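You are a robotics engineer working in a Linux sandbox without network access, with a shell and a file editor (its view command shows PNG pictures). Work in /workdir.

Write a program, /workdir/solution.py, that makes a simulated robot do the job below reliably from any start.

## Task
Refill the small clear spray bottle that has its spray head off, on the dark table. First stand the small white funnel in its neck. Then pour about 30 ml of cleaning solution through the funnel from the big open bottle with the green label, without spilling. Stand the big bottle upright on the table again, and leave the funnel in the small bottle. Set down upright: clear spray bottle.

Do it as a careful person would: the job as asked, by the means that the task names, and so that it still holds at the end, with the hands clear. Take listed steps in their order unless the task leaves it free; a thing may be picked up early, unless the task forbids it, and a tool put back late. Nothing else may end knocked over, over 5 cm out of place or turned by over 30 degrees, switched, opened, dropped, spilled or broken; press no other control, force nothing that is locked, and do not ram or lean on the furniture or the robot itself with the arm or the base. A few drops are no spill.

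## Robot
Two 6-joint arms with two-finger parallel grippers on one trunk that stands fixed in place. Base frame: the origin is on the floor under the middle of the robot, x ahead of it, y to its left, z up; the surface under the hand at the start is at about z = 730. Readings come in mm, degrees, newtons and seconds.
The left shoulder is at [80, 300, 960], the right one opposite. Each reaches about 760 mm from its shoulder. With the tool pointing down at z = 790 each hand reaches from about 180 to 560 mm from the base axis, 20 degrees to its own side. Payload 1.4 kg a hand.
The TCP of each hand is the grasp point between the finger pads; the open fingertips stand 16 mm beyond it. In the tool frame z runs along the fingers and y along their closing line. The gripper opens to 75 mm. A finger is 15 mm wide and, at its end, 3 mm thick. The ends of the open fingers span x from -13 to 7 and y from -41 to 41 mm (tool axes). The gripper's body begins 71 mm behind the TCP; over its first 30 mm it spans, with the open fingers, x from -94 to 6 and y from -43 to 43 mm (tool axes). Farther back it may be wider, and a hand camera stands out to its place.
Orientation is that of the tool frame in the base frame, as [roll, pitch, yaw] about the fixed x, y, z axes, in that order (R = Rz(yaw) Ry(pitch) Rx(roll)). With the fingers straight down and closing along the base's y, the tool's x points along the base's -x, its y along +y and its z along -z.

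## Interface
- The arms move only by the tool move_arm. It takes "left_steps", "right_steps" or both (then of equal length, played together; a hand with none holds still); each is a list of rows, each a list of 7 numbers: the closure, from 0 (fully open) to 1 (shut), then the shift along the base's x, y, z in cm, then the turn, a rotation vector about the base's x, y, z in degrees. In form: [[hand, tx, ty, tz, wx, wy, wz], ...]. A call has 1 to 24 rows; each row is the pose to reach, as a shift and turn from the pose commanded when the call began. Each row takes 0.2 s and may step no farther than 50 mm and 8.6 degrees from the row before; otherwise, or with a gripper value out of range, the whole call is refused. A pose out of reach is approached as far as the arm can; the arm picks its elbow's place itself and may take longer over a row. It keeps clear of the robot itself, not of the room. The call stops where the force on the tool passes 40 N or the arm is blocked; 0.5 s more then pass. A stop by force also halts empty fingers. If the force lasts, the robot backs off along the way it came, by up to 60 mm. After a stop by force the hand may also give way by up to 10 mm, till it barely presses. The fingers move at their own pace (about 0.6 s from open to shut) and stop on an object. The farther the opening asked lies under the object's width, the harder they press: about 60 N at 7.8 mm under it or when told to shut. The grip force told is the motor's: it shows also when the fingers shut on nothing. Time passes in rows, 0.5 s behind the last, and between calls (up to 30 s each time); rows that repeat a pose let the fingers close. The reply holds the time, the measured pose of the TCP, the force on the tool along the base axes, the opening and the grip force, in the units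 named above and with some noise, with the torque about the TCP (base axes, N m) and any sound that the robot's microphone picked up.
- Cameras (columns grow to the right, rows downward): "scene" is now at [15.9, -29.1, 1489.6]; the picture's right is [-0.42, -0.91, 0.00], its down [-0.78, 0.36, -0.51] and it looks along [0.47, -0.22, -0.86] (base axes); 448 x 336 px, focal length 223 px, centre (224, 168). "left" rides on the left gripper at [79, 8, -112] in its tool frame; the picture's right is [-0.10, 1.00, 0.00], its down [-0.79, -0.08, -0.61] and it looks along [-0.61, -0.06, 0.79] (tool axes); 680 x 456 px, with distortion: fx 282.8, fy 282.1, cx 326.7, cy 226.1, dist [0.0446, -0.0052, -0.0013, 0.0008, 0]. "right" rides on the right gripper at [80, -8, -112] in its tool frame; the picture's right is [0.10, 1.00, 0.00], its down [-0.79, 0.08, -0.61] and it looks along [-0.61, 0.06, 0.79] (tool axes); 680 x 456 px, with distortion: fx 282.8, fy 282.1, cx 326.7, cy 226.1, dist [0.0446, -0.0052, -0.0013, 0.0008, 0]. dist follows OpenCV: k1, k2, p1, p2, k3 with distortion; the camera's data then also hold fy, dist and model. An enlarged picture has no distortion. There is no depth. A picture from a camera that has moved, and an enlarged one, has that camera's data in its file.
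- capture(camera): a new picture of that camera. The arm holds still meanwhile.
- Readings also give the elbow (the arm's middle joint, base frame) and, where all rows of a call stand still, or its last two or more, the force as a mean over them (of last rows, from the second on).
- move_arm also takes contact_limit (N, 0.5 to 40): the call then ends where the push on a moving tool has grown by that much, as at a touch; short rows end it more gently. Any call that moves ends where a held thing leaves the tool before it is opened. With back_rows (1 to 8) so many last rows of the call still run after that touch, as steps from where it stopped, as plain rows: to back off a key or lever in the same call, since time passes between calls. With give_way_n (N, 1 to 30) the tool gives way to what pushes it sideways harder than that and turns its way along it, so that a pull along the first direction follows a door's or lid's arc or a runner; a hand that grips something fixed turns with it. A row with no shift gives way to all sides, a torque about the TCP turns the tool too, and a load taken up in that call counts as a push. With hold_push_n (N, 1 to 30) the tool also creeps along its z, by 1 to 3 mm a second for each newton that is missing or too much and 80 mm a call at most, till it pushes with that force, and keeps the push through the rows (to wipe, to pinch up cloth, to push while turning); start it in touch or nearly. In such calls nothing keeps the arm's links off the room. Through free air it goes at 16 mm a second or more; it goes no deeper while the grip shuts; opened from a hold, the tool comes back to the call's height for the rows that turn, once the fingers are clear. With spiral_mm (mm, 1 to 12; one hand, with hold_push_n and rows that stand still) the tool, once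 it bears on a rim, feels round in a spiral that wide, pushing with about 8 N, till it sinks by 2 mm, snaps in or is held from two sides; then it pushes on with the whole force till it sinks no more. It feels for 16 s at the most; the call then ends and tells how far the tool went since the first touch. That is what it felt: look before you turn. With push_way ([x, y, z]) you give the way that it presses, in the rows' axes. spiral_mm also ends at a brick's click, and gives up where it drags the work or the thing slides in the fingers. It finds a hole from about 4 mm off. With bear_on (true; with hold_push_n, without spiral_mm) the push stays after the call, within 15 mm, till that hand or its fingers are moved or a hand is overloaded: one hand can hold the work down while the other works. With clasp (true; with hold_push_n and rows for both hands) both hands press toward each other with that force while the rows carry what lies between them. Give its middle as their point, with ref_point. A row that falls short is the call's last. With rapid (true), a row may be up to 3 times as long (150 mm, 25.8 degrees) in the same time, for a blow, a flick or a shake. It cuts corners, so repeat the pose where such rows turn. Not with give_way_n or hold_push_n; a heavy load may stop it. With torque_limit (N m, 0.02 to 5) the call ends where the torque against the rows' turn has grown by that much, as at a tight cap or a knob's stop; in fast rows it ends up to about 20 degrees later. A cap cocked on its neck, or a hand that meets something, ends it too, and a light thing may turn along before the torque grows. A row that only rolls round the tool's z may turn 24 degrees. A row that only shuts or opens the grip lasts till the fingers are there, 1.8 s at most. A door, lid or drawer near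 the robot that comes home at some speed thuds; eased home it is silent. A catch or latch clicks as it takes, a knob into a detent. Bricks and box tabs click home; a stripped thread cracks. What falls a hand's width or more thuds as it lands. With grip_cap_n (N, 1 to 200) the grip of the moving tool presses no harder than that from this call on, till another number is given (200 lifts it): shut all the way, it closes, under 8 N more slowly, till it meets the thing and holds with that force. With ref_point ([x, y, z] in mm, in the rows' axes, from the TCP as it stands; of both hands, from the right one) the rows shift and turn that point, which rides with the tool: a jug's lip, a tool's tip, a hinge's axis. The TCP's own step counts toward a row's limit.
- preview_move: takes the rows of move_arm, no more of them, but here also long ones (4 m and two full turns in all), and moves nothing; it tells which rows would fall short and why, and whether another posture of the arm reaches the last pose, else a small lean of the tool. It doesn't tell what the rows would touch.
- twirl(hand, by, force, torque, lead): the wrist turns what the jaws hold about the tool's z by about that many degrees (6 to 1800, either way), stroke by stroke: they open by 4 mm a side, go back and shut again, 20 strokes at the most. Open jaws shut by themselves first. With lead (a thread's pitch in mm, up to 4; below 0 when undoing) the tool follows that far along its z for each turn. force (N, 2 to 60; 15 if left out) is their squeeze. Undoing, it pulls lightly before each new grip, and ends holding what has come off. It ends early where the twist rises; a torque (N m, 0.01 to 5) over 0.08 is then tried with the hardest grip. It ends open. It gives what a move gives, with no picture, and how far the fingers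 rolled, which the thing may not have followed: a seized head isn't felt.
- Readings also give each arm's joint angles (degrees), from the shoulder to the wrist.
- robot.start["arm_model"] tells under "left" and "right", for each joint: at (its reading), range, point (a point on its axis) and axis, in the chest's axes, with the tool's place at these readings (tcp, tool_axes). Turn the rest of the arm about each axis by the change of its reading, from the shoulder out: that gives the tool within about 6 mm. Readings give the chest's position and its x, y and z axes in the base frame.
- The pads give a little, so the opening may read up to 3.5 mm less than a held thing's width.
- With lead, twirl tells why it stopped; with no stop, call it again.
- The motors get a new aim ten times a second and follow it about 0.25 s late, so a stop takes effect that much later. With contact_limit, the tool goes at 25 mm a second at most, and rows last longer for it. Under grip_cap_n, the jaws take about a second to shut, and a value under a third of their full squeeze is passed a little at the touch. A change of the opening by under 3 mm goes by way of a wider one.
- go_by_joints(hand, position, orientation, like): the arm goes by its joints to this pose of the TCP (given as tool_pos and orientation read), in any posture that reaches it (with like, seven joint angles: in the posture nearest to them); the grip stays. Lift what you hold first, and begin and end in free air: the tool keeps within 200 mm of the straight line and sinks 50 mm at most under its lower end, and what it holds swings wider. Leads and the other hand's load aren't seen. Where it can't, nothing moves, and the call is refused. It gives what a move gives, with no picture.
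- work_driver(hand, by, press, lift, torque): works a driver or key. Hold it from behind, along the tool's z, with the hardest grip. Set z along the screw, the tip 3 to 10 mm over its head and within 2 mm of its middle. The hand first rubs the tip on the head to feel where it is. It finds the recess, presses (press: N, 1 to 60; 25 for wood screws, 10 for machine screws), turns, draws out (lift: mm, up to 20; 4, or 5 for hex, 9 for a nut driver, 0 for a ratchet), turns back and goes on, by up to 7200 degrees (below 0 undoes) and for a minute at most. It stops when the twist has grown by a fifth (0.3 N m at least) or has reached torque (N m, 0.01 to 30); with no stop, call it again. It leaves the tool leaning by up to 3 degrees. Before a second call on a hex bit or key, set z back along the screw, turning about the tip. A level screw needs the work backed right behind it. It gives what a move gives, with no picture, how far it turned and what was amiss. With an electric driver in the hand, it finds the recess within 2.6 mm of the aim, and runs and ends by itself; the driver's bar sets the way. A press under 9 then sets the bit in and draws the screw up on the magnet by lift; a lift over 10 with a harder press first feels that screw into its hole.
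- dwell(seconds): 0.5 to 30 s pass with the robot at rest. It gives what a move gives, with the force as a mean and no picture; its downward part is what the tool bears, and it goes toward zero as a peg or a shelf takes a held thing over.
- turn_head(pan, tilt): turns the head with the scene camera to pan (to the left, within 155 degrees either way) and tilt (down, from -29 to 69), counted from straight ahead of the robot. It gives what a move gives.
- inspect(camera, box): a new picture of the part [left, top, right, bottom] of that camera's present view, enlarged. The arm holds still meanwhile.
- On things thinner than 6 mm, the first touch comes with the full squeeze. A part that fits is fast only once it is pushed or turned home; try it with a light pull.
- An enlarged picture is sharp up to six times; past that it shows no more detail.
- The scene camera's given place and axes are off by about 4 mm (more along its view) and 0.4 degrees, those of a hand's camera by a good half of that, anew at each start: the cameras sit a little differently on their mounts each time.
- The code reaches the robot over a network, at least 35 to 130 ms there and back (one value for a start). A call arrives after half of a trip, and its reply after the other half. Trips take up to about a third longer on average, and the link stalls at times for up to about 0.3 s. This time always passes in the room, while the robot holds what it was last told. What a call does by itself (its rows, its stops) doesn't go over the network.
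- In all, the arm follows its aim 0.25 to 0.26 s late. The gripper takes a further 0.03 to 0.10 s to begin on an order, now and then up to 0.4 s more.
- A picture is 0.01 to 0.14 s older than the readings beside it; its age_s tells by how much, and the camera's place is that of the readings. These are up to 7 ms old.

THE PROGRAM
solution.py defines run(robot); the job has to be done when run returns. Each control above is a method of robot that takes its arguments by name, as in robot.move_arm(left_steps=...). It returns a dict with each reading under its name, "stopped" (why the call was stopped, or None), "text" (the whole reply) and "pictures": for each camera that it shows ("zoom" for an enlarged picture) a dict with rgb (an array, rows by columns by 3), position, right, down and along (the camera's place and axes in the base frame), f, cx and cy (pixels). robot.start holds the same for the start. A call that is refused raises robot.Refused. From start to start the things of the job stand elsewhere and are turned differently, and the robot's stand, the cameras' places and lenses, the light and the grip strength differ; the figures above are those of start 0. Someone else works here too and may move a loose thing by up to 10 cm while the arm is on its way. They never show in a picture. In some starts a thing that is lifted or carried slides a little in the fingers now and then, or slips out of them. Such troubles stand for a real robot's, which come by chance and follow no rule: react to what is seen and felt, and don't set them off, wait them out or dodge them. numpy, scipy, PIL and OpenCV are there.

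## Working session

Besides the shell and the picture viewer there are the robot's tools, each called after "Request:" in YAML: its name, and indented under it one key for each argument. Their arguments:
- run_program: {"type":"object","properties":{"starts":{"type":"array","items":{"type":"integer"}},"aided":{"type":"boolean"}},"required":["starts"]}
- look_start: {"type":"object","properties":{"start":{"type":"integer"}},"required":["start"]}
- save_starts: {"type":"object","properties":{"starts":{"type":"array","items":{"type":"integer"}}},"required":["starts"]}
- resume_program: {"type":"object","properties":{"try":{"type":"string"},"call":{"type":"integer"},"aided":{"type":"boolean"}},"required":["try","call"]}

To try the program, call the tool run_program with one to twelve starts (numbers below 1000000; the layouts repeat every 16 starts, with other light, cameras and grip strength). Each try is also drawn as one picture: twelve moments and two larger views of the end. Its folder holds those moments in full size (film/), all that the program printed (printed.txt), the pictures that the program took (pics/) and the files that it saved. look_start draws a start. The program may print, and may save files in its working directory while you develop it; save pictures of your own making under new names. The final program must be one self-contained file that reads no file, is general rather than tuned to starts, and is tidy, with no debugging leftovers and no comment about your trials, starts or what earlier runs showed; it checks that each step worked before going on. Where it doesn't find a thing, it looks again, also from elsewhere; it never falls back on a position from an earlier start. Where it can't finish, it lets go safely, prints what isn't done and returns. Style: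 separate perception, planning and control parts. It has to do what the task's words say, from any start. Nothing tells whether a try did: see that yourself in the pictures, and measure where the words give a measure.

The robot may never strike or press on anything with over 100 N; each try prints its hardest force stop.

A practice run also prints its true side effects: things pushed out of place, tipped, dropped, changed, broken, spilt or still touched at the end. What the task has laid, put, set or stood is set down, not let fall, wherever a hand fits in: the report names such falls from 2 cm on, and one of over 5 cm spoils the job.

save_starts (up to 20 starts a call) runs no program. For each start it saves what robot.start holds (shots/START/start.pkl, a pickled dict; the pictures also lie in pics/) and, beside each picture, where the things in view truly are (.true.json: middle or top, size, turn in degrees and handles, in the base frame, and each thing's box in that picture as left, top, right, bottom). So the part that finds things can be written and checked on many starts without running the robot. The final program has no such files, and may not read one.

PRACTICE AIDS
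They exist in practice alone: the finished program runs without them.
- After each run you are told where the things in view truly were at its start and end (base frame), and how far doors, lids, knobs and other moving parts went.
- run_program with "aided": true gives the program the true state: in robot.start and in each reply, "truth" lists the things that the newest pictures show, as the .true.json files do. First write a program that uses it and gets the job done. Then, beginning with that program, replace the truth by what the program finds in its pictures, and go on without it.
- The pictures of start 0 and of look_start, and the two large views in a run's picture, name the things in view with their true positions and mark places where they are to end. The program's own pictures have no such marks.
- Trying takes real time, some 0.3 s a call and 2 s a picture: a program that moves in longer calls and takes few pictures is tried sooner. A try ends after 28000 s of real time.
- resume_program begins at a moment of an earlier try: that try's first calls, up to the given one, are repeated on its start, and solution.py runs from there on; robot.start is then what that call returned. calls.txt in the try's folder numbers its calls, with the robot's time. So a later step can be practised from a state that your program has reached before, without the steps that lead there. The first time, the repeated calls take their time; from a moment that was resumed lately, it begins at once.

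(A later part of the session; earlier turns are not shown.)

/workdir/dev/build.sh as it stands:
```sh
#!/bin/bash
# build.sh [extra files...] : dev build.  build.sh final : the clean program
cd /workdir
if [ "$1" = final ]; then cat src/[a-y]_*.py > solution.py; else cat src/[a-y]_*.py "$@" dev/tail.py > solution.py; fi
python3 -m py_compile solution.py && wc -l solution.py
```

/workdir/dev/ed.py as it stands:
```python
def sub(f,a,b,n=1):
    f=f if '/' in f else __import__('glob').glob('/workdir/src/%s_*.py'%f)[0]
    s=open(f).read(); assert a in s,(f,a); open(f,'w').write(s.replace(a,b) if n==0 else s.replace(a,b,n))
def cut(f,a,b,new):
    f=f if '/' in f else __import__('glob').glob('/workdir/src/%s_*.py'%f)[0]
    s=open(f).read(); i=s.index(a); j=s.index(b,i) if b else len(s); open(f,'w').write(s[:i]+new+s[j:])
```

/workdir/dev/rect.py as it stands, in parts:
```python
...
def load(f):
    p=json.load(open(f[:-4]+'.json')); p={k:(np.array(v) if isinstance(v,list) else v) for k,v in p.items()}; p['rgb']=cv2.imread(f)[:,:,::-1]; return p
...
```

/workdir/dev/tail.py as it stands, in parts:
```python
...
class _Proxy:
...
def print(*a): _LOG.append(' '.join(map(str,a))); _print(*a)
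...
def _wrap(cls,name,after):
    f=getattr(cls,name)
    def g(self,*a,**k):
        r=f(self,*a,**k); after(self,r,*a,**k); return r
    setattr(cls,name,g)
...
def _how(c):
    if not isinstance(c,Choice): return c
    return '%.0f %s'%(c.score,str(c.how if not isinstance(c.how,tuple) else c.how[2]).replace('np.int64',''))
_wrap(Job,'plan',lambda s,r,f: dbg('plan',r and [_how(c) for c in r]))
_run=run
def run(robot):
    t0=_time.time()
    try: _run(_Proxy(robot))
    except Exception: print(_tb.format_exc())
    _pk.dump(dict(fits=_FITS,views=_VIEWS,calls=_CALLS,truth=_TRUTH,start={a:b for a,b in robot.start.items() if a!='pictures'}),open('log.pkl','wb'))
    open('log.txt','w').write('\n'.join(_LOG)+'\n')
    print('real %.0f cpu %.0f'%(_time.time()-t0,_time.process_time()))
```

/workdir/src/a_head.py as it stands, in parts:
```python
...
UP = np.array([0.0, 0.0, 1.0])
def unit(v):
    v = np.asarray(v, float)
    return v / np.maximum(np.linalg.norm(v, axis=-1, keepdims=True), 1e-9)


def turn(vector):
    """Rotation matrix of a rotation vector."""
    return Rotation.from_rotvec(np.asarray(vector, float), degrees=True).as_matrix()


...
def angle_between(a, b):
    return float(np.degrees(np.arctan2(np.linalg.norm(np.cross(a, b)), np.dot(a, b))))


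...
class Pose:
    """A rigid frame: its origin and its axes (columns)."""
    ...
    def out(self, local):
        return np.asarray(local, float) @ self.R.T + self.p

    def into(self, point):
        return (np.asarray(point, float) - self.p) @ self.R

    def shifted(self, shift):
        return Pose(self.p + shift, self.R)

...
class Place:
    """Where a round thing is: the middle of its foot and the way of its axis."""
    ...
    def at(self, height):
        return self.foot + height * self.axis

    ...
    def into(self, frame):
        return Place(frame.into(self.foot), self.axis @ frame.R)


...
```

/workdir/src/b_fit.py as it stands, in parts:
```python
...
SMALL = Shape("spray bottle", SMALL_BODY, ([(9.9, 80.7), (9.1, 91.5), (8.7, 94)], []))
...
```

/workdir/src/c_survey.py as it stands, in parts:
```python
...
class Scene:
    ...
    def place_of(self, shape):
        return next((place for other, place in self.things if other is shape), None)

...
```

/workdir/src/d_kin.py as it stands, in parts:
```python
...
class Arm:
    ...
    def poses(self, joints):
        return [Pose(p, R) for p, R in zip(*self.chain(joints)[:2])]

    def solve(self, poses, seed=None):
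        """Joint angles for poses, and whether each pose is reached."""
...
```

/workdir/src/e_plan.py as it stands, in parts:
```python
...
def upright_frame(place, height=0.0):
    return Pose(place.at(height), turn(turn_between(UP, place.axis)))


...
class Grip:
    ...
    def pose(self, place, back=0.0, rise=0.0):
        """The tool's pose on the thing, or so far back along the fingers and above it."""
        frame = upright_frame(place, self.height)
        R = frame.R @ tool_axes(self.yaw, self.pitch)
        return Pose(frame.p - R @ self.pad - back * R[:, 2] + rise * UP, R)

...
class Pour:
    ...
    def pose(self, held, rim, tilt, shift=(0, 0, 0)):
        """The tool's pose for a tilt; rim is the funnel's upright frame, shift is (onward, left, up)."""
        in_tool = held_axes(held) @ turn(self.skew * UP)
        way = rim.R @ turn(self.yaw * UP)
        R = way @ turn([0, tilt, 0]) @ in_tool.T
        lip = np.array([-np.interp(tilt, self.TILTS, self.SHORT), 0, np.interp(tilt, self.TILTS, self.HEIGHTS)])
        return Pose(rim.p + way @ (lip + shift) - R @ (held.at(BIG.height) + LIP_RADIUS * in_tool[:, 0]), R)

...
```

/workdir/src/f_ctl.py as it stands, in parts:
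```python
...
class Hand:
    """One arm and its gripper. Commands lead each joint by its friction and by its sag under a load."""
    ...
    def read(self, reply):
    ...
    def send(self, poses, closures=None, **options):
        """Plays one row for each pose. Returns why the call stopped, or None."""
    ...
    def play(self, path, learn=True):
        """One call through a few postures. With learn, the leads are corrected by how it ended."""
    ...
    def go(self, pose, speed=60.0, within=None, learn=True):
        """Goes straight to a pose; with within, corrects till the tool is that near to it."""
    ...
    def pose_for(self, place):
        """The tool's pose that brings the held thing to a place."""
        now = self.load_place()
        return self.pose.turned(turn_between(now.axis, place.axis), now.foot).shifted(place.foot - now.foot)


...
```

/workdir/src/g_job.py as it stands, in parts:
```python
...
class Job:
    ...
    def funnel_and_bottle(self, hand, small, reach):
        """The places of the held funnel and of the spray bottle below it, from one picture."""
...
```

View /workdir/runs/022_start54/film.png

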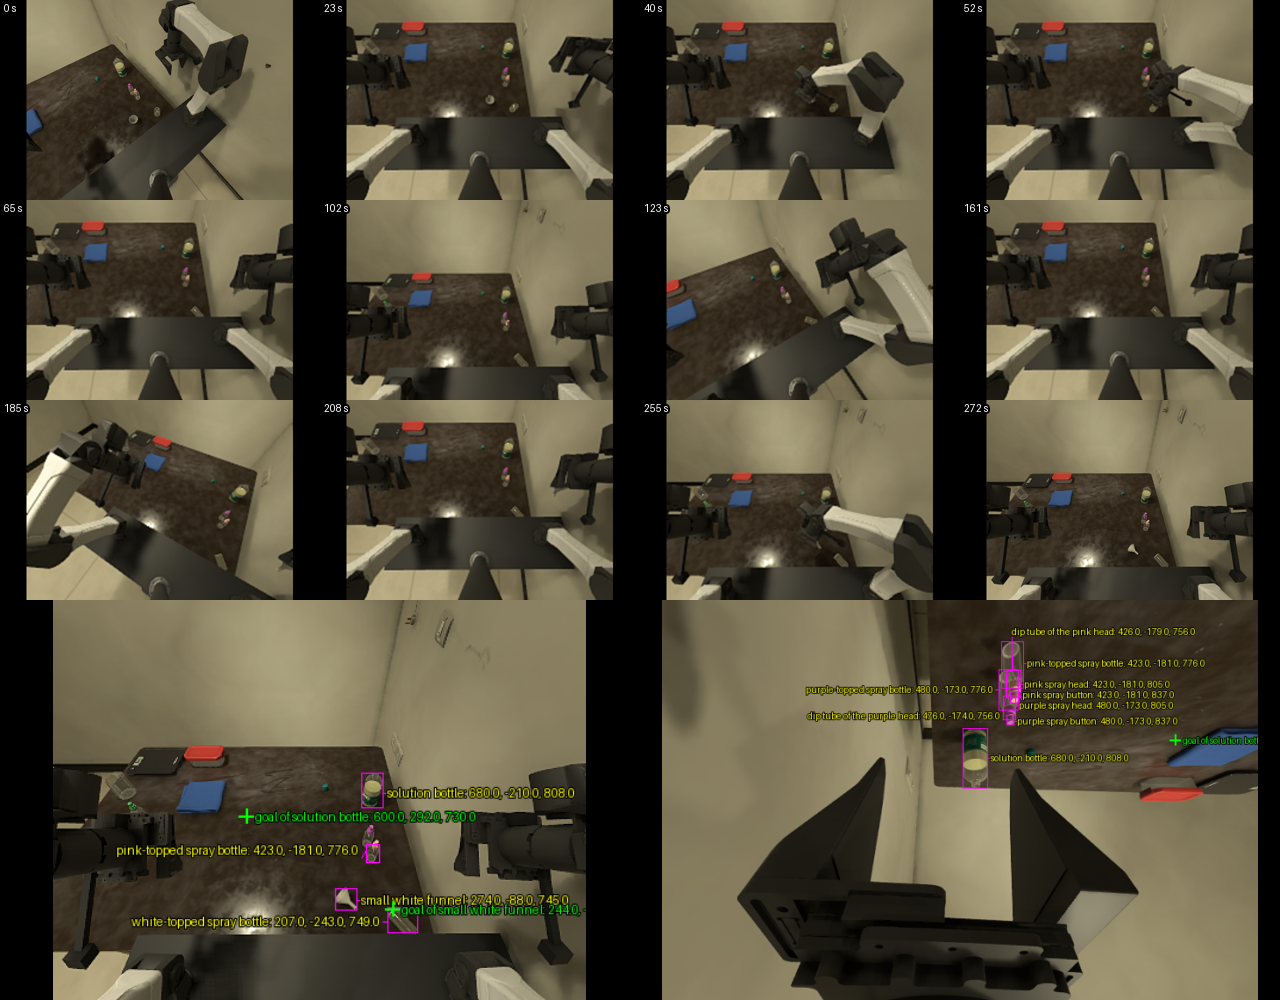

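```bash
cd /workdir && cat dev/sf.py; python3 dev/sf.py 22:54 3 560 38 39 43 47 51 55 59 63 66; cp dev/m.png dev/m2.png;  python3 dev/sf.py 22:45 3 560 42 46 50 66 70 118 122 172 176
```

```text
# sf.py run cols width idx...  : show fits (idx) or views (vN)
exec(open('/workdir/dev/vis.py').read())
L=loadlog(sys.argv[1]); ims=[]
for a in sys.argv[4:]:
    if a[0]=='v':
        v=getview(L,int(a[1:])); v.hidden[:]=0; ims.append(draw(v,[],1.3,a+' t%.0f'%L['views'][int(a[1:])]['t']))
    else: ims+=showfits(L,[int(a)])
mont(ims,int(sys.argv[2]),int(sys.argv[3]))
```

View /workdir/dev/m2.png

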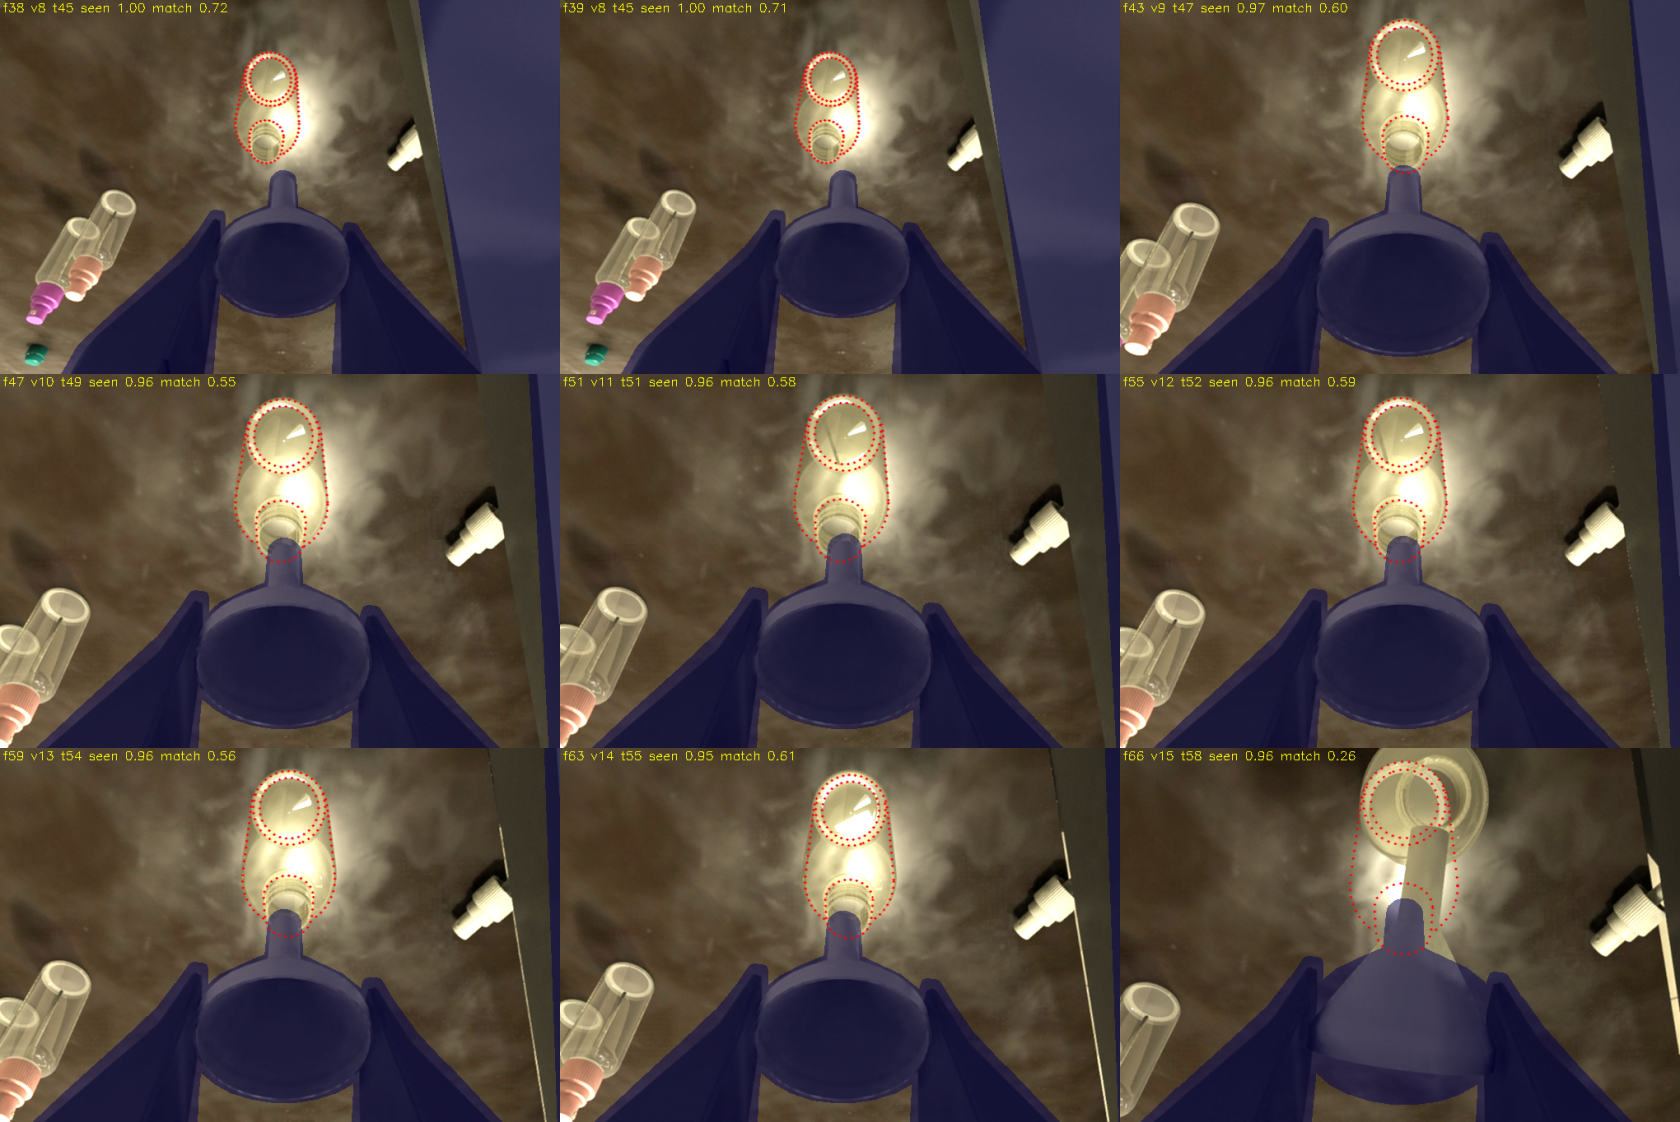

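View /workdir/dev/m.png

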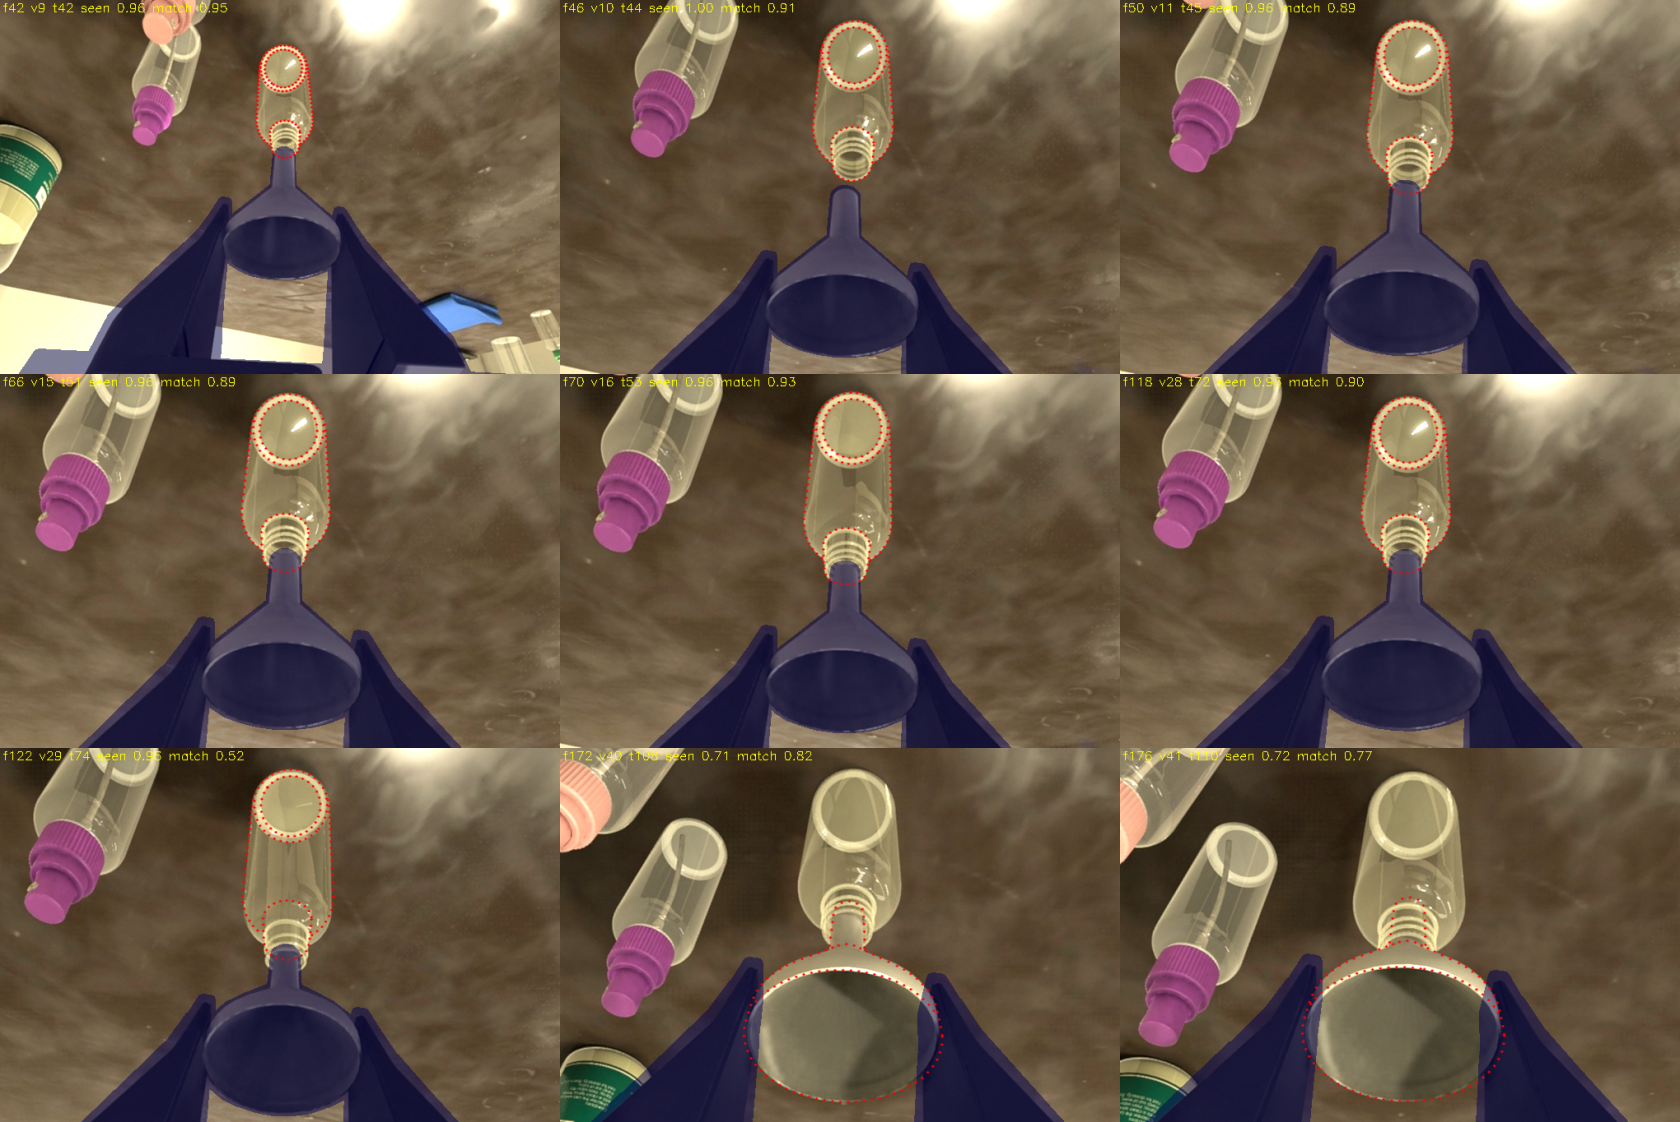

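```bash
cd /workdir && ls runs/022_start45 runs/022_start45/pics | head -40; head -32 runs/022_start45/calls.txt | cut -c1-200; cat runs/022_start45/pics/$(ls runs/022_start45/pics | grep json | sed -n 5p); ls shots; du -sh runs; df -h . | tail -1
```

```text
runs/022_start45:
calls.txt
film
film.png
log.pkl
log.txt
pics
printed.txt
solution.py

runs/022_start45/pics:
000_left.json
000_left.png
000_right.json
000_right.png
000_scene.json
000_scene.png
005_zoom.json
005_zoom.png
006_zoom.json
006_zoom.png
007_zoom.json
007_zoom.png
008_zoom.json
008_zoom.png
009_zoom.json
009_zoom.png
010_zoom.json
010_zoom.png
011_zoom.json
011_zoom.png
014_zoom.json
014_zoom.png
016_zoom.json
016_zoom.png
019_zoom.json
019_zoom.png
021_zoom.json
021_zoom.png
023_zoom.json
1 2.4 s move_arm
2 4.8 s move_arm
3 6.4 s turn_head
4 6.4 s inspect
5 6.6 s inspect
6 6.7 s inspect
7 6.8 s inspect
8 6.8 s inspect
9 6.9 s inspect
10 7.0 s inspect
11 20.6 s move_arm
12 20.7 s inspect
13 24.6 s move_arm
14 24.7 s inspect
15 26.9 s move_arm
16 27.0 s inspect
17 28.6 s move_arm
18 28.6 s inspect
19 30.0 s move_arm
20 30.1 s inspect
21 31.2 s move_arm
22 31.3 s inspect
23 33.1 s move_arm
24 35.1 s move_arm
25 35.2 s inspect
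26 36.9 s move_arm
27 38.7 s move_arm
28 41.6 s move_arm
29 41.7 s inspect
30 43.5 s move_arm
31 43.6 s inspect
32 45.1 s move_arm
{"position": [10.3, 0.1, 1479.0], "right": [0.0017, -1.0, 0.0], "down": [-0.9321, -0.0016, -0.3621], "along": [0.3621, 0.0006, -0.9321], "f": 732.4, "cx": 676.0, "cy": 516.0, "age_s": 0.016}0
1
10
11
12
13
14
15
2
3
4
5
6
7
8
9
754M	runs
/dev/vda        252G  2.2G   79G   3% /
```

Request:
save_starts:
  starts: [45,54]

```text
shots/45: start.pkl, pics/000_scene.true.json, pics/000_right.true.json, pics/000_left.true.json
shots/54: start.pkl, pics/000_scene.true.json, pics/000_right.true.json, pics/000_left.true.json
```

```bash
cd /workdir && python3 - <<'E'
exec(open('dev/ed.py').read())
T='/workdir/dev/tail.py'
sub(T,"c.how if not isinstance(c.how,tuple) else c.how[2]","c.how if not isinstance(c.how,tuple) else c.how[2:] or c.how")
sub(T,"_run=run\n",'''class _Replay:
    """Serves the first calls from an earlier try's log (for resume_program)."""
    def __init__(s,r,run,n):
        import glob
        d='/workdir/runs/'+run; L=_pk.load(open(d+'/log.pkl','rb'))
        def pic(f): p=_json.load(open(f[:-4]+'.json')); p['rgb']=cv2.imread(f)[:,:,::-1]; return p
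        s._r=r; s.Refused=r.Refused; s.start=dict(L['start'],pictures={c:pic(d+'/pics/000_%s.png'%c) for c in('left','right','scene')})
        s._calls=L['calls'][:n]; s._pics=sorted(glob.glob(d+'/pics/*_zoom.png')); s._pic=pic; s._aims={}
    def __getattr__(s,n):
        if not s._calls: return getattr(s._r,n)
        def call(**k):
            name,kk,r=s._calls.pop(0); assert name==n,(name,n,len(s._calls)); r=dict(r,pictures={})
            if n=='inspect': r['pictures']['zoom']=s._pic(s._pics.pop(0))
            for side,h in _RIG[0].hands.items():
                a=s._aims.setdefault(side,h.aim)
                if side+'_steps' in kk:
                    row=kk[side+'_steps'][-1]; s._aims[side]=Pose(a.p+10*np.array(row[1:4]),turn(row[4:])@a.R)
                if not s._calls:
                    assert n=='inspect'
                    print('replayed; aim off by',np.linalg.norm(h.aim.p-s._aims[side].p).round(2)); h.aim=s._aims[side]
            return r
        return call
_RIG=[]; _wrap(Rig,'__init__',lambda s,r,*a: _RIG.append(s))
_run=run
''')
sub(T,"try: _run(_Proxy(robot))","try: _run(_Proxy(_Replay(robot,*REPLAY) if 'REPLAY' in globals() else robot))")
E
cat > dev/e13.py <<'E'
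REPLAY=('022_start45',29)
def stroke(hand,aim,axis,rise=12):
    low,lower=hand.arm.solve([aim,aim.shifted(-rise*axis)],hand.joints)[0]
    way=lower-low
    top=low-np.sign(way)*np.maximum(np.abs(way),0.5)
    hand.play(np.array([top,top]+list(np.linspace(top,low,5)[1:])),learn=False)
    return way/rise
def nudge(hand,dq,rows):
    cmds=np.linspace(hand.command,hand.command+dq,rows+1)[1:]
    hand.send(hand.arm.poses(cmds)); hand.command=cmds[-1]
def insert(self,hand):
    funnel, small = self.funnel_and_bottle(hand, self.scene.place_of(SMALL), 40)
    hand.go(hand.pose_for(Place(small.at(SMALL.height + 22), small.axis)), 50)
    funnel, small = self.funnel_and_bottle(hand, small, 8)
    H=16
    aim=hand.pose_for(Place(small.at(SMALL.height+H),small.axis))
    def look(tag):
        nonlocal funnel,small
        funnel, small = self.funnel_and_bottle(hand, small, 6)
        tip=upright_frame(small,94).into(funnel.foot); print(tag,tip,'read',hand.pose.p-aim.p,'q',np.round(100*(hand.joints-hand.arm.solve([aim],hand.joints)[0][0])).astype(int)); return tip
    for k in range(6):
        way=stroke(hand,aim,small.axis); tip=look('ilc')
        if k==0: print('way',100*way)
        aim=aim.shifted(small.at(SMALL.height+H)-funnel.foot)
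    for k in range(3):
        stroke(hand,aim,small.axis); look('same')
        if k<2:
            for j in range(4): nudge(hand,2*way,1); look(' +2')
        else:
            nudge(hand,8*way,4); look(' +8')
    for k in range(2):
        stroke(hand,aim.shifted(-4*small.axis),small.axis,16); look('deeper4')
    raise KeyError
Job.insert_funnel=insert
E
dev/build.sh dev/e13.py
```

```text
1866 solution.py
```

Request:
resume_program:
  try: "022_start45"
  call: 29
  aided: true

```text
start 45: the program ran to its end; ended at 89 s after 42 calls; force stops 0; side effects: funnel is still touched; picture: runs/024_start45/film.png
truly, at the start (base frame, mm): small white funnel middle [364.0, -25.0, 760.0], turned 17.0 degrees; white-topped spray bottle middle [496.0, -96.0, 777.0], turned -83.0 degrees; solution bottle middle [704.0, -269.0, 808.0], turned 170.0 degrees; dark table top [650.0, 292.0, 730.0], turned 180.0 degrees; pink spray button middle [462.0, -181.0, 837.0], slid to -0.0 (shut 0.0, open 5.0); pink spray head middle [462.0, -181.0, 805.0], turned -140.0 degrees; white spray button middle [360.0, -258.0, 740.0], slid to -0.0 (shut 0.0, open 5.0); white spray head middle [391.0, -250.0, 740.0], turned 104.0 degrees; purple spray button middle [519.0, -173.0, 837.0], slid to -0.0 (shut 0.0, open 5.0); pink-topped spray bottle middle [462.0, -181.0, 776.0], turned -140.0 degrees; purple spray head middle [519.0, -173.0, 805.0], turned -30.0 degrees; dip tube of the white head middle [440.0, -234.0, 741.0], turned to -0.1 degrees (shut -32.0, open 32.0); dip tube of the pink head middle [465.0, -179.0, 756.0], turned to -0.1 degrees (shut -32.0, open 32.0); purple-topped spray bottle middle [519.0, -173.0, 776.0], turned -30.0 degrees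; dip tube of the purple head middle [515.0, -175.0, 756.0], turned to -0.1 degrees (shut -32.0, open 32.0)
truly, at the end (base frame, mm): small white funnel middle [495.0, -95.0, 867.0], turned 3.0 degrees; white-topped spray bottle middle [496.0, -96.0, 777.0], turned -83.0 degrees; solution bottle middle [704.0, -269.0, 808.0], turned 170.0 degrees; dark table top [650.0, 292.0, 730.0], turned 180.0 degrees; purple spray button middle [519.0, -173.0, 837.0], slid to -0.0 (shut 0.0, open 5.0); pink spray button middle [462.0, -181.0, 837.0], slid to -0.0 (shut 0.0, open 5.0); purple spray head middle [519.0, -173.0, 805.0], turned -30.0 degrees; pink spray head middle [462.0, -181.0, 805.0], turned -140.0 degrees; purple-topped spray bottle middle [519.0, -173.0, 776.0], turned -30.0 degrees; pink-topped spray bottle middle [462.0, -181.0, 776.0], turned -140.0 degrees; dip tube of the purple head middle [515.0, -175.0, 756.0], turned to -0.1 degrees (shut -32.0, open 32.0); dip tube of the pink head middle [465.0, -179.0, 756.0], turned to -0.1 degrees (shut -32.0, open 32.0); dip tube of the white head middle [440.0, -234.0, 741.0], turned to -0.1 degrees (shut -32.0, open 32.0); white spray head middle [391.0, -250.0, 740.0], turned 104.0 degrees
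truly, parts that move: pink spray button slides from 0 (shut) to 5 (open) mm: -0 at the start, -0 to -0 on the way, -0 at the end; white spray button slides from 0 (shut) to 5 (open) mm: -0 at the start, -0 to -0 on the way, -0 at the end; purple spray button slides from 0 (shut) to 5 (open) mm: -0 at the start, -0 to -0 on the way, -0 at the end; dip tube of the white head turns from -32 (shut) to 32 (open) degrees: -0.1 at the start, -0.1 to -0.1 on the way, -0.1 at the end; dip tube of the pink head turns from -32 (shut) to 32 (open) degrees: -0.1 at the start, -0.1 to -0.1 on the way, -0.1 at the end; dip tube of the purple head turns from -32 (shut) to 32 (open) degrees: -0.1 at the start, -0.1 to -0.1 on the way, -0.1 at the end; flip lid of the solution bottle turns from 0 (shut) to 150 (open) degrees: -0 at the start, -0 to -0 on the way, -0 at the end
replayed; aim off by 0.0
replayed; aim off by 0.0
ilc [ 0.5  3.  15. ] read [ 1.3  1.1 -0.9] q [ 10  38 -42  -3  16   6]
way [ -0.4   3.9  16.5 -20.4  -0.2  -0.4]
ilc [-0.6 -0.7 14.1] read [ 1.2  0.7 -2.6] q [  7  67 -56  12  21  11]
ilc [-2.2 -0.3 12.5] read [-0.7  0.4 -6. ] q [ 10  43  60 -68   9   5]
ilc [ 2.1  1.7 22.3] read [0.5 1.5 0.1] q [ 18   0   4 -30  13   5]
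ilc [ 1.1 -1.3 16.8] read [1.3 0.6 0.8] q [  8  25 -58  26  18 -15]
ilc [-0.8 -1.  14.7] read [ 0.8  0.2 -0.2] q [ 10  33 -52  31  37   5]
same [-0.8  0.5 16.2] read [ 0.4  0.4 -0.2] q [  6  18 -25  10  12  -7]
 +2 [-0.1  0.8 15.4] read [ 0.8  0.5 -1.2] q [  5  21  -5 -22  10  -8]
 +2 [-0.   0.8 13.4] read [ 0.8  0.4 -3.2] q [  4  27  32 -65  10  -9]
 +2 [ 0.4  1.  11.9] read [ 1.4  0.7 -4.6] q [  4  48  28 -83  10  -9]
 +2 [-0.2  0.3  8.5] read [ 0.5  0.2 -8. ] q [   4   45  110 -151   11  -10]
same [-1.3 -0.2 12.4] read [-0.3 -0.1 -3.8] q [  9  29  37 -43  28   4]
 +2 [-0.4  0.2 12.2] read [ 0.7  0.2 -3.9] q [  7  34  34 -65  25   2]
 +2 [-0.6  0.1 10.3] read [ 0.1 -0.1 -5.9] q [   7   25   95 -117   25    2]
 +2 [-0.5  0.   8.5] read [ 0.4 -0.  -7.8] q [   6   39  115 -151   25    2]
 +2 [-0.3  0.   7.3] read [ 0.5  0.3 -9.1] q [   8   40  146 -193   25    4]
same [ 0.8  0.4 16.9] read [1.2 0.2 0.7] q [  7  10 -27   0  34   3]
 +8 [0.3 0.1 9.2] read [ 1.   0.2 -7.2] q [   8   32  117 -167   34    4]
deeper4 [-0.2  0.5 13.8] read [ 0.6  0.5 -2.7] q [ 13  20  31 -60  33   0]
deeper4 [-1.   0.8 11.9] read [ 0.1  0.6 -4.8] q [   4   21   77 -103   -3    9]
Traceback (most recent call last):
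  File "solution.py", line 1862, in run
    try: _run(_Proxy(_Replay(robot,*REPLAY) if 'REPLAY' in globals() else robot))
         ~~~~^^^^^^^^^^^^^^^^^^^^^^^^^^^^^^^^^^^^^^^^^^^^^^^^^^^^^^^^^^^^^^^^^^^^
  File "solution.py", line 1735, in run
    if job.persist(job.next_step, ATTEMPTS):
       ~~~~~~~~~~~^^^^^^^^^^^^^^^^^^^^^^^^^
  File "solution.py", line 1723, in persist
    if action():
       ~~~~~~^^
  File "solution.py", line 1704, in next_step
    self.seat_funnel()
    ~~~~~~~~~~~~~~~~^^
  File "solution.py", line 1551, in seat_funnel
    self.insert_funnel(hand)
    ~~~~~~~~~~~~~~~~~~^^^^^^
  File "solution.py", line 1772, in insert
    raise KeyError
KeyError

real 132 cpu 18
```

```bash
cd /workdir && cat > dev/e14.py <<'E'
REPLAY=('022_start45',29)
def creep(self,shift):
    step=self.arm.solve([self.pose.shifted(shift)],self.joints)[0][0]-self.joints
    leads=np.where(step>0,self.leads[1],self.leads[0])
    onward=step*(self.command-self.joints-self.leads.mean(0))>0
    self.command=np.where(onward,self.command+step,np.where(np.abs(step)>0.04,self.joints+step+leads,self.command))
    self.send(self.arm.poses(self.command))
    slack=self.command-self.joints
    free=self.joints+slack-np.clip(slack,self.leads[0],self.leads[1])
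    return self.pose.p[2]-self.arm.poses(free)[0].p[2]
Hand.creep=creep
def insert(self,hand):
    funnel, small = self.funnel_and_bottle(hand, self.scene.place_of(SMALL), 40)
    hand.go(hand.pose_for(Place(small.at(SMALL.height + 22), small.axis)), 50)
    funnel, small = self.funnel_and_bottle(hand, small, 8)
    up=small; ahead=unit(np.cross(hand.pose.R[:,1],UP)); left=np.cross(UP,ahead); print(ahead)
    for a,b in ((0,0),(0,0),(1,0),(-1,0),(0,1),(0,-1),(1.8,0),(-1.8,0),(0,1.8),(0,-1.8)):
        bias=a*ahead+b*left; lag=0; out=[]
        hand.go(hand.pose_for(Place(up.at(SMALL.height + 11)+bias, up.axis)), 20,learn=False)
        for k in range(14):
            funnel, small = self.funnel_and_bottle(hand, small, 6)
            tip=upright_frame(small,94).into(funnel.foot); lean=angle_between(small.axis,up.axis)
            out.append('(%.1f %.1f %.1f g%.1f l%.1f)'%(tip@ahead,tip@left,tip[2],lag,lean))
            if tip[2]<-3.5 or lag>4.5 or lean>2: break
            miss=upright_frame(small).R@((bias-tip)*[1,1,0]); off=np.linalg.norm(miss)
            lag=hand.creep(0.7*miss*(off>0.35)-(2.2 if tip[2]>5 or off<0.7 or tip[2]<1 else 0)*small.axis)
        print((a,b),'IN' if tip[2]<-3.5 else 'MISS',' '.join(out))
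        hand.go(hand.pose.shifted((12-tip[2])*up.axis),20,learn=False)
        funnel, small = self.funnel_and_bottle(hand, up, 6); up=small
    raise SystemError
Job.insert_funnel=insert
E
sed -i 's/except Exception: print(_tb.format_exc())/except SystemError: pass\n    except Exception: print(_tb.format_exc())/' dev/tail.py; dev/build.sh dev/e14.py
```

```text
1864 solution.py
```

Request:
resume_program:
  try: "022_start45"
  call: 29

```text
start 45: the program ran to its end; ended at 163 s after 150 calls; force stops 0; side effects: funnel is still touched; picture: runs/025_start45/film.png
truly, at the start (base frame, mm): small white funnel middle [364.0, -25.0, 760.0], turned 17.0 degrees; white-topped spray bottle middle [496.0, -96.0, 777.0], turned -83.0 degrees; solution bottle middle [704.0, -269.0, 808.0], turned 170.0 degrees; dark table top [650.0, 292.0, 730.0], turned 180.0 degrees; pink spray button middle [462.0, -181.0, 837.0], slid to -0.0 (shut 0.0, open 5.0); pink spray head middle [462.0, -181.0, 805.0], turned -140.0 degrees; white spray button middle [360.0, -258.0, 740.0], slid to -0.0 (shut 0.0, open 5.0); white spray head middle [391.0, -250.0, 740.0], turned 104.0 degrees; purple spray button middle [519.0, -173.0, 837.0], slid to -0.0 (shut 0.0, open 5.0); pink-topped spray bottle middle [462.0, -181.0, 776.0], turned -140.0 degrees; purple spray head middle [519.0, -173.0, 805.0], turned -30.0 degrees; dip tube of the white head middle [440.0, -234.0, 741.0], turned to -0.1 degrees (shut -32.0, open 32.0); dip tube of the pink head middle [465.0, -179.0, 756.0], turned to -0.1 degrees (shut -32.0, open 32.0); purple-topped spray bottle middle [519.0, -173.0, 776.0], turned -30.0 degrees; dip tube of the purple head middle [515.0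, -175.0, 756.0], turned to -0.1 degrees (shut -32.0, open 32.0)
truly, at the end (base frame, mm): small white funnel middle [498.0, -98.0, 861.0], turned 3.0 degrees; white-topped spray bottle middle [497.0, -96.0, 777.0], turned -83.0 degrees; solution bottle middle [704.0, -269.0, 808.0], turned 170.0 degrees; dark table top [650.0, 292.0, 730.0], turned 180.0 degrees; purple spray button middle [519.0, -173.0, 837.0], slid to -0.0 (shut 0.0, open 5.0); pink spray button middle [462.0, -181.0, 837.0], slid to -0.0 (shut 0.0, open 5.0); purple spray head middle [519.0, -173.0, 805.0], turned -30.0 degrees; pink spray head middle [462.0, -181.0, 805.0], turned -140.0 degrees; purple-topped spray bottle middle [519.0, -173.0, 776.0], turned -30.0 degrees; pink-topped spray bottle middle [462.0, -181.0, 776.0], turned -140.0 degrees; dip tube of the purple head middle [515.0, -175.0, 756.0], turned to -0.1 degrees (shut -32.0, open 32.0); dip tube of the pink head middle [465.0, -179.0, 756.0], turned to -0.1 degrees (shut -32.0, open 32.0); dip tube of the white head middle [440.0, -234.0, 741.0], turned to -0.1 degrees (shut -32.0, open 32.0); white spray head middle [391.0, -250.0, 740.0], turned 104.0 degrees; flip lid of the solution bottle middle [800.0, -30.0, 750.0], turned to -0.0 degrees (shut 0.0, open 150.0); teal cap middle [800.0, -30.0, 740.0], turned 180.0 degrees
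truly, parts that move: pink spray button slides from 0 (shut) to 5 (open) mm: -0 at the start, -0 to -0 on the way, -0 at the end; white spray button slides from 0 (shut) to 5 (open) mm: -0 at the start, -0 to -0 on the way, -0 at the end; purple spray button slides from 0 (shut) to 5 (open) mm: -0 at the start, -0 to -0 on the way, -0 at the end; dip tube of the white head turns from -32 (shut) to 32 (open) degrees: -0.1 at the start, -0.1 to -0.1 on the way, -0.1 at the end; dip tube of the pink head turns from -32 (shut) to 32 (open) degrees: -0.1 at the start, -0.1 to -0.1 on the way, -0.1 at the end; dip tube of the purple head turns from -32 (shut) to 32 (open) degrees: -0.1 at the start, -0.1 to -0.1 on the way, -0.1 at the end; flip lid of the solution bottle turns from 0 (shut) to 150 (open) degrees: -0 at the start, -0 to -0 on the way, -0 at the end
replayed; aim off by 0.0
replayed; aim off by 0.0
[ 0.9  0.5 -0. ]
(0, 0) IN (0.2 -0.8 10.9 g0.0 l0.0) (1.0 -0.3 8.9 g3.1 l0.0) (-0.6 -0.2 3.7 g0.9 l0.1) (0.1 -0.0 -0.1 g0.1 l0.1) (0.3 -0.0 -1.1 g1.4 l0.1) (-0.4 0.0 -4.0 g0.0 l0.1)
(0, 0) IN (-0.1 3.0 5.9 g0.0 l0.1) (0.9 0.8 3.8 g0.0 l0.0) (2.3 0.1 4.1 g-0.2 l0.1) (-0.2 0.2 1.2 g-2.2 l0.1) (-1.5 -0.3 -2.3 g0.0 l0.1) (0.1 -0.4 -4.6 g-0.0 l0.0)
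(1, 0) MISS (-0.4 -0.2 4.8 g0.0 l0.1) (-1.3 0.5 6.1 g0.7 l0.1) (1.0 0.5 2.6 g-0.0 l0.0) (1.7 0.5 0.3 g0.1 l0.0) (1.8 0.5 0.1 g3.1 l0.6) (1.7 0.5 0.1 g3.3 l2.4)
(-1, 0) IN (-1.0 0.9 5.5 g0.0 l0.1) (-2.5 0.4 0.3 g-0.0 l0.2) (-1.2 -0.4 -2.6 g-0.1 l0.1) (0.2 -0.3 -4.7 g-0.0 l0.1)
(0, 1) MISS (-1.5 0.9 5.7 g0.0 l0.1) (0.5 1.2 4.3 g-0.5 l0.2) (1.3 0.8 0.8 g0.1 l0.0) (1.2 0.4 0.0 g0.0 l1.6) (1.6 0.4 -0.3 g3.0 l2.6)
(0, -1) IN (1.1 0.9 10.1 g0.0 l0.1) (1.0 0.6 6.6 g-0.8 l0.1) (1.9 -0.7 6.4 g0.6 l0.1) (1.8 -0.7 4.9 g1.1 l0.1) (-0.4 -1.0 1.3 g-2.2 l0.1) (-0.8 -1.8 -4.0 g0.2 l0.2)
(1.8, 0) MISS (2.0 0.1 11.4 g0.0 l0.1) (2.6 0.1 11.4 g1.1 l0.1) (0.8 1.2 7.3 g0.1 l0.2) (3.5 1.2 6.9 g0.8 l0.1) (3.1 1.1 4.1 g-0.4 l0.1) (1.9 1.1 2.2 g-1.8 l0.1) (1.9 1.0 2.2 g-2.1 l0.1) (2.0 0.4 1.7 g-2.7 l0.1) (1.8 -0.4 0.1 g0.1 l1.3) (1.8 -0.4 0.1 g2.8 l1.8) (2.2 -0.3 -0.4 g4.0 l5.2)
(-1.8, 0) IN (-2.4 -2.5 6.4 g0.0 l0.1) (-2.4 -0.7 3.2 g0.0 l0.2) (-2.3 -0.6 4.1 g0.0 l0.2) (-1.8 0.1 4.6 g-0.0 l0.2) (-0.1 0.4 4.0 g0.5 l0.1) (-3.0 0.4 -0.2 g-2.9 l0.1) (-2.1 0.3 -0.4 g1.3 l0.2) (-2.0 0.2 -3.4 g0.4 l0.2) (-1.7 0.3 -7.0 g0.1 l0.1)
(0, 1.8) MISS (0.7 2.0 6.4 g0.0 l0.1) (-0.3 2.1 4.0 g-4.6 l0.1) (-0.4 2.5 0.5 g-0.0 l0.1) (-0.3 2.4 0.3 g0.7 l0.2) (-0.3 2.5 0.2 g2.8 l0.6) (-0.4 2.4 0.3 g5.0 l1.4)
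(0, -1.8) IN (-0.7 -1.3 5.9 g0.0 l0.0) (-0.6 -1.8 1.0 g-0.0 l0.1) (0.7 -1.9 0.0 g0.7 l0.8) (0.7 -1.6 -1.9 g1.6 l1.0) (0.4 -1.9 -5.7 g-0.0 l0.3)
real 418 cpu 40
```

```bash
cd /workdir && for f in runs/01[6-9]*/printed.txt runs/02[01]*/printed.txt runs/02[01]*/log.txt; do [ -f $f ] && echo $f && grep -h " tip " $f | cut -c1-150 | head -9; done 2>/dev/null | head -70
```

```text
runs/016_start8/printed.txt
   45.3 #37 f42 tip [-2.8  6.2 49. ] small [408.8 -87.6 726.6] [3.2 1. ] s0.72 m0.87 S[416, -78, 777] t0
   47.5 #39 f46 tip [-1.9 -0.7 20.3] small [409.6 -86.5 726.4] [3.4 1. ] s0.99 m0.90 S[416, -78, 777] t0
   49.0 #41 f50 tip [0.5 0.2 9. ] small [410.1 -86.2 726.8] [3.4 1. ] s0.96 m0.92 S[416, -78, 777] t0
   51.2 #43 f54 tip [ 0.2 -0.4 -9.4] small [410.5 -84.3 727.3] [3.3 0.9] s0.96 m0.92 S[416, -78, 777] t0
   53.2 #45 f58 tip [  0.9   0.8 -21.8] small [410.4 -84.3 726.9] [3.3 0.9] s0.91 m0.92 S[416, -78, 777] t0
runs/017_start8/printed.txt
   43.4 #35 f40 tip [-7.7  1.7 47.5] small [408.7 -87.3 726.2] [3.3 1. ] s0.82 m0.91 S[416, -78, 777] t0
   45.5 #37 f44 tip [-3.3 -0.4 20.1] small [409.4 -85.8 726. ] [3.5 0.8] s0.98 m0.92 S[416, -78, 777] t0
   47.1 #39 f48 tip [ 0.4 -0.2  9.2] small [410.3 -85.5 726.6] [3.4 0.8] s0.96 m0.90 S[416, -78, 777] t0
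   49.4 #41 f52 tip [ 0.2 -1.8 -7.9] small [409.8 -84.1 726.7] [3.4 0.9] s0.96 m0.90 S[416, -78, 777] t0
   51.3 #43 f56 tip [  0.4   0.  -23.5] small [410.1 -83.5 727.1] [3.4 0.8] s0.90 m0.90 S[416, -78, 777] t0
runs/018_start8/printed.txt
runs/019_start8/printed.txt
runs/020_start41/printed.txt
runs/020_start43/printed.txt
runs/021_start41/printed.txt
runs/021_start43/printed.txt
runs/020_start41/log.txt
runs/020_start43/log.txt
 48.9 #33 f40 v10 tip [-0.8  2.7 35.9] small [569.5 -78.8 736.1] [-0.8 -0.4] s0.30 m0.98 S[564, -82, 777] t0
 50.8 #35 f44 v11 tip [-1.6 -0.7 17.2] small [569.3 -78.6 735.8] [-1.  -0.5] s0.37 m0.98 S[564, -82, 777] t0
 52.7 #37 f48 v12 tip [1.2 0.  7.4] small [569.  -78.9 734.9] [-1.  -0.5] s0.36 m0.98 S[564, -82, 777] t0
 54.2 #39 f52 v13 tip [ 0.  -0.3  2.7] small [571.4 -77.5 736.3] [-2.7 -1.7] s0.42 m0.89 S[564, -82, 777] t0
 56.5 #41 f56 v14 tip [ -0.6  -0.4 -10.1] small [569.1 -78.9 736.5] [-1.4 -0.7] s0.52 m0.97 S[564, -82, 777] t0
 58.7 #43 f60 v15 tip [  1.1  -1.1 -23. ] small [567.6 -78.2 735.4] [-1.2 -0.9] s0.66 m0.90 S[564, -83, 777] t0
runs/021_start41/log.txt
130.2 #82 f107 v22 tip [-6.1 -2.7 26.1] small [ 498.4 -188.6  737.5] [-4.5 -0.3] s0.97 m0.96 S[481, -194, 777] t0
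132.4 #84 f111 v23 tip [ 1.5 -2.3 16.4] small [ 497.3 -186.1  740.4] [-4.6 -0.2] s0.99 m0.92 S[481, -194, 777] t0
134.0 #86 f115 v24 tip [ 0.3 -0.6  9.5] small [ 496.1 -185.9  739.6] [-4.4 -0.3] s0.96 m0.90 S[481, -194, 777] t0
136.2 #88 f119 v25 tip [ 0.8  1.2 -8.6] small [ 494.7 -188.1  739.9] [-2.9  0.6] s0.96 m0.95 S[482, -193, 778] t2
138.2 #90 f123 v26 tip [  2.3   0.6 -23.9] small [ 493.5 -187.1  739.5] [-2.4  0.6] s0.90 m0.94 S[483, -193, 778] t2
runs/021_start43/log.txt
```

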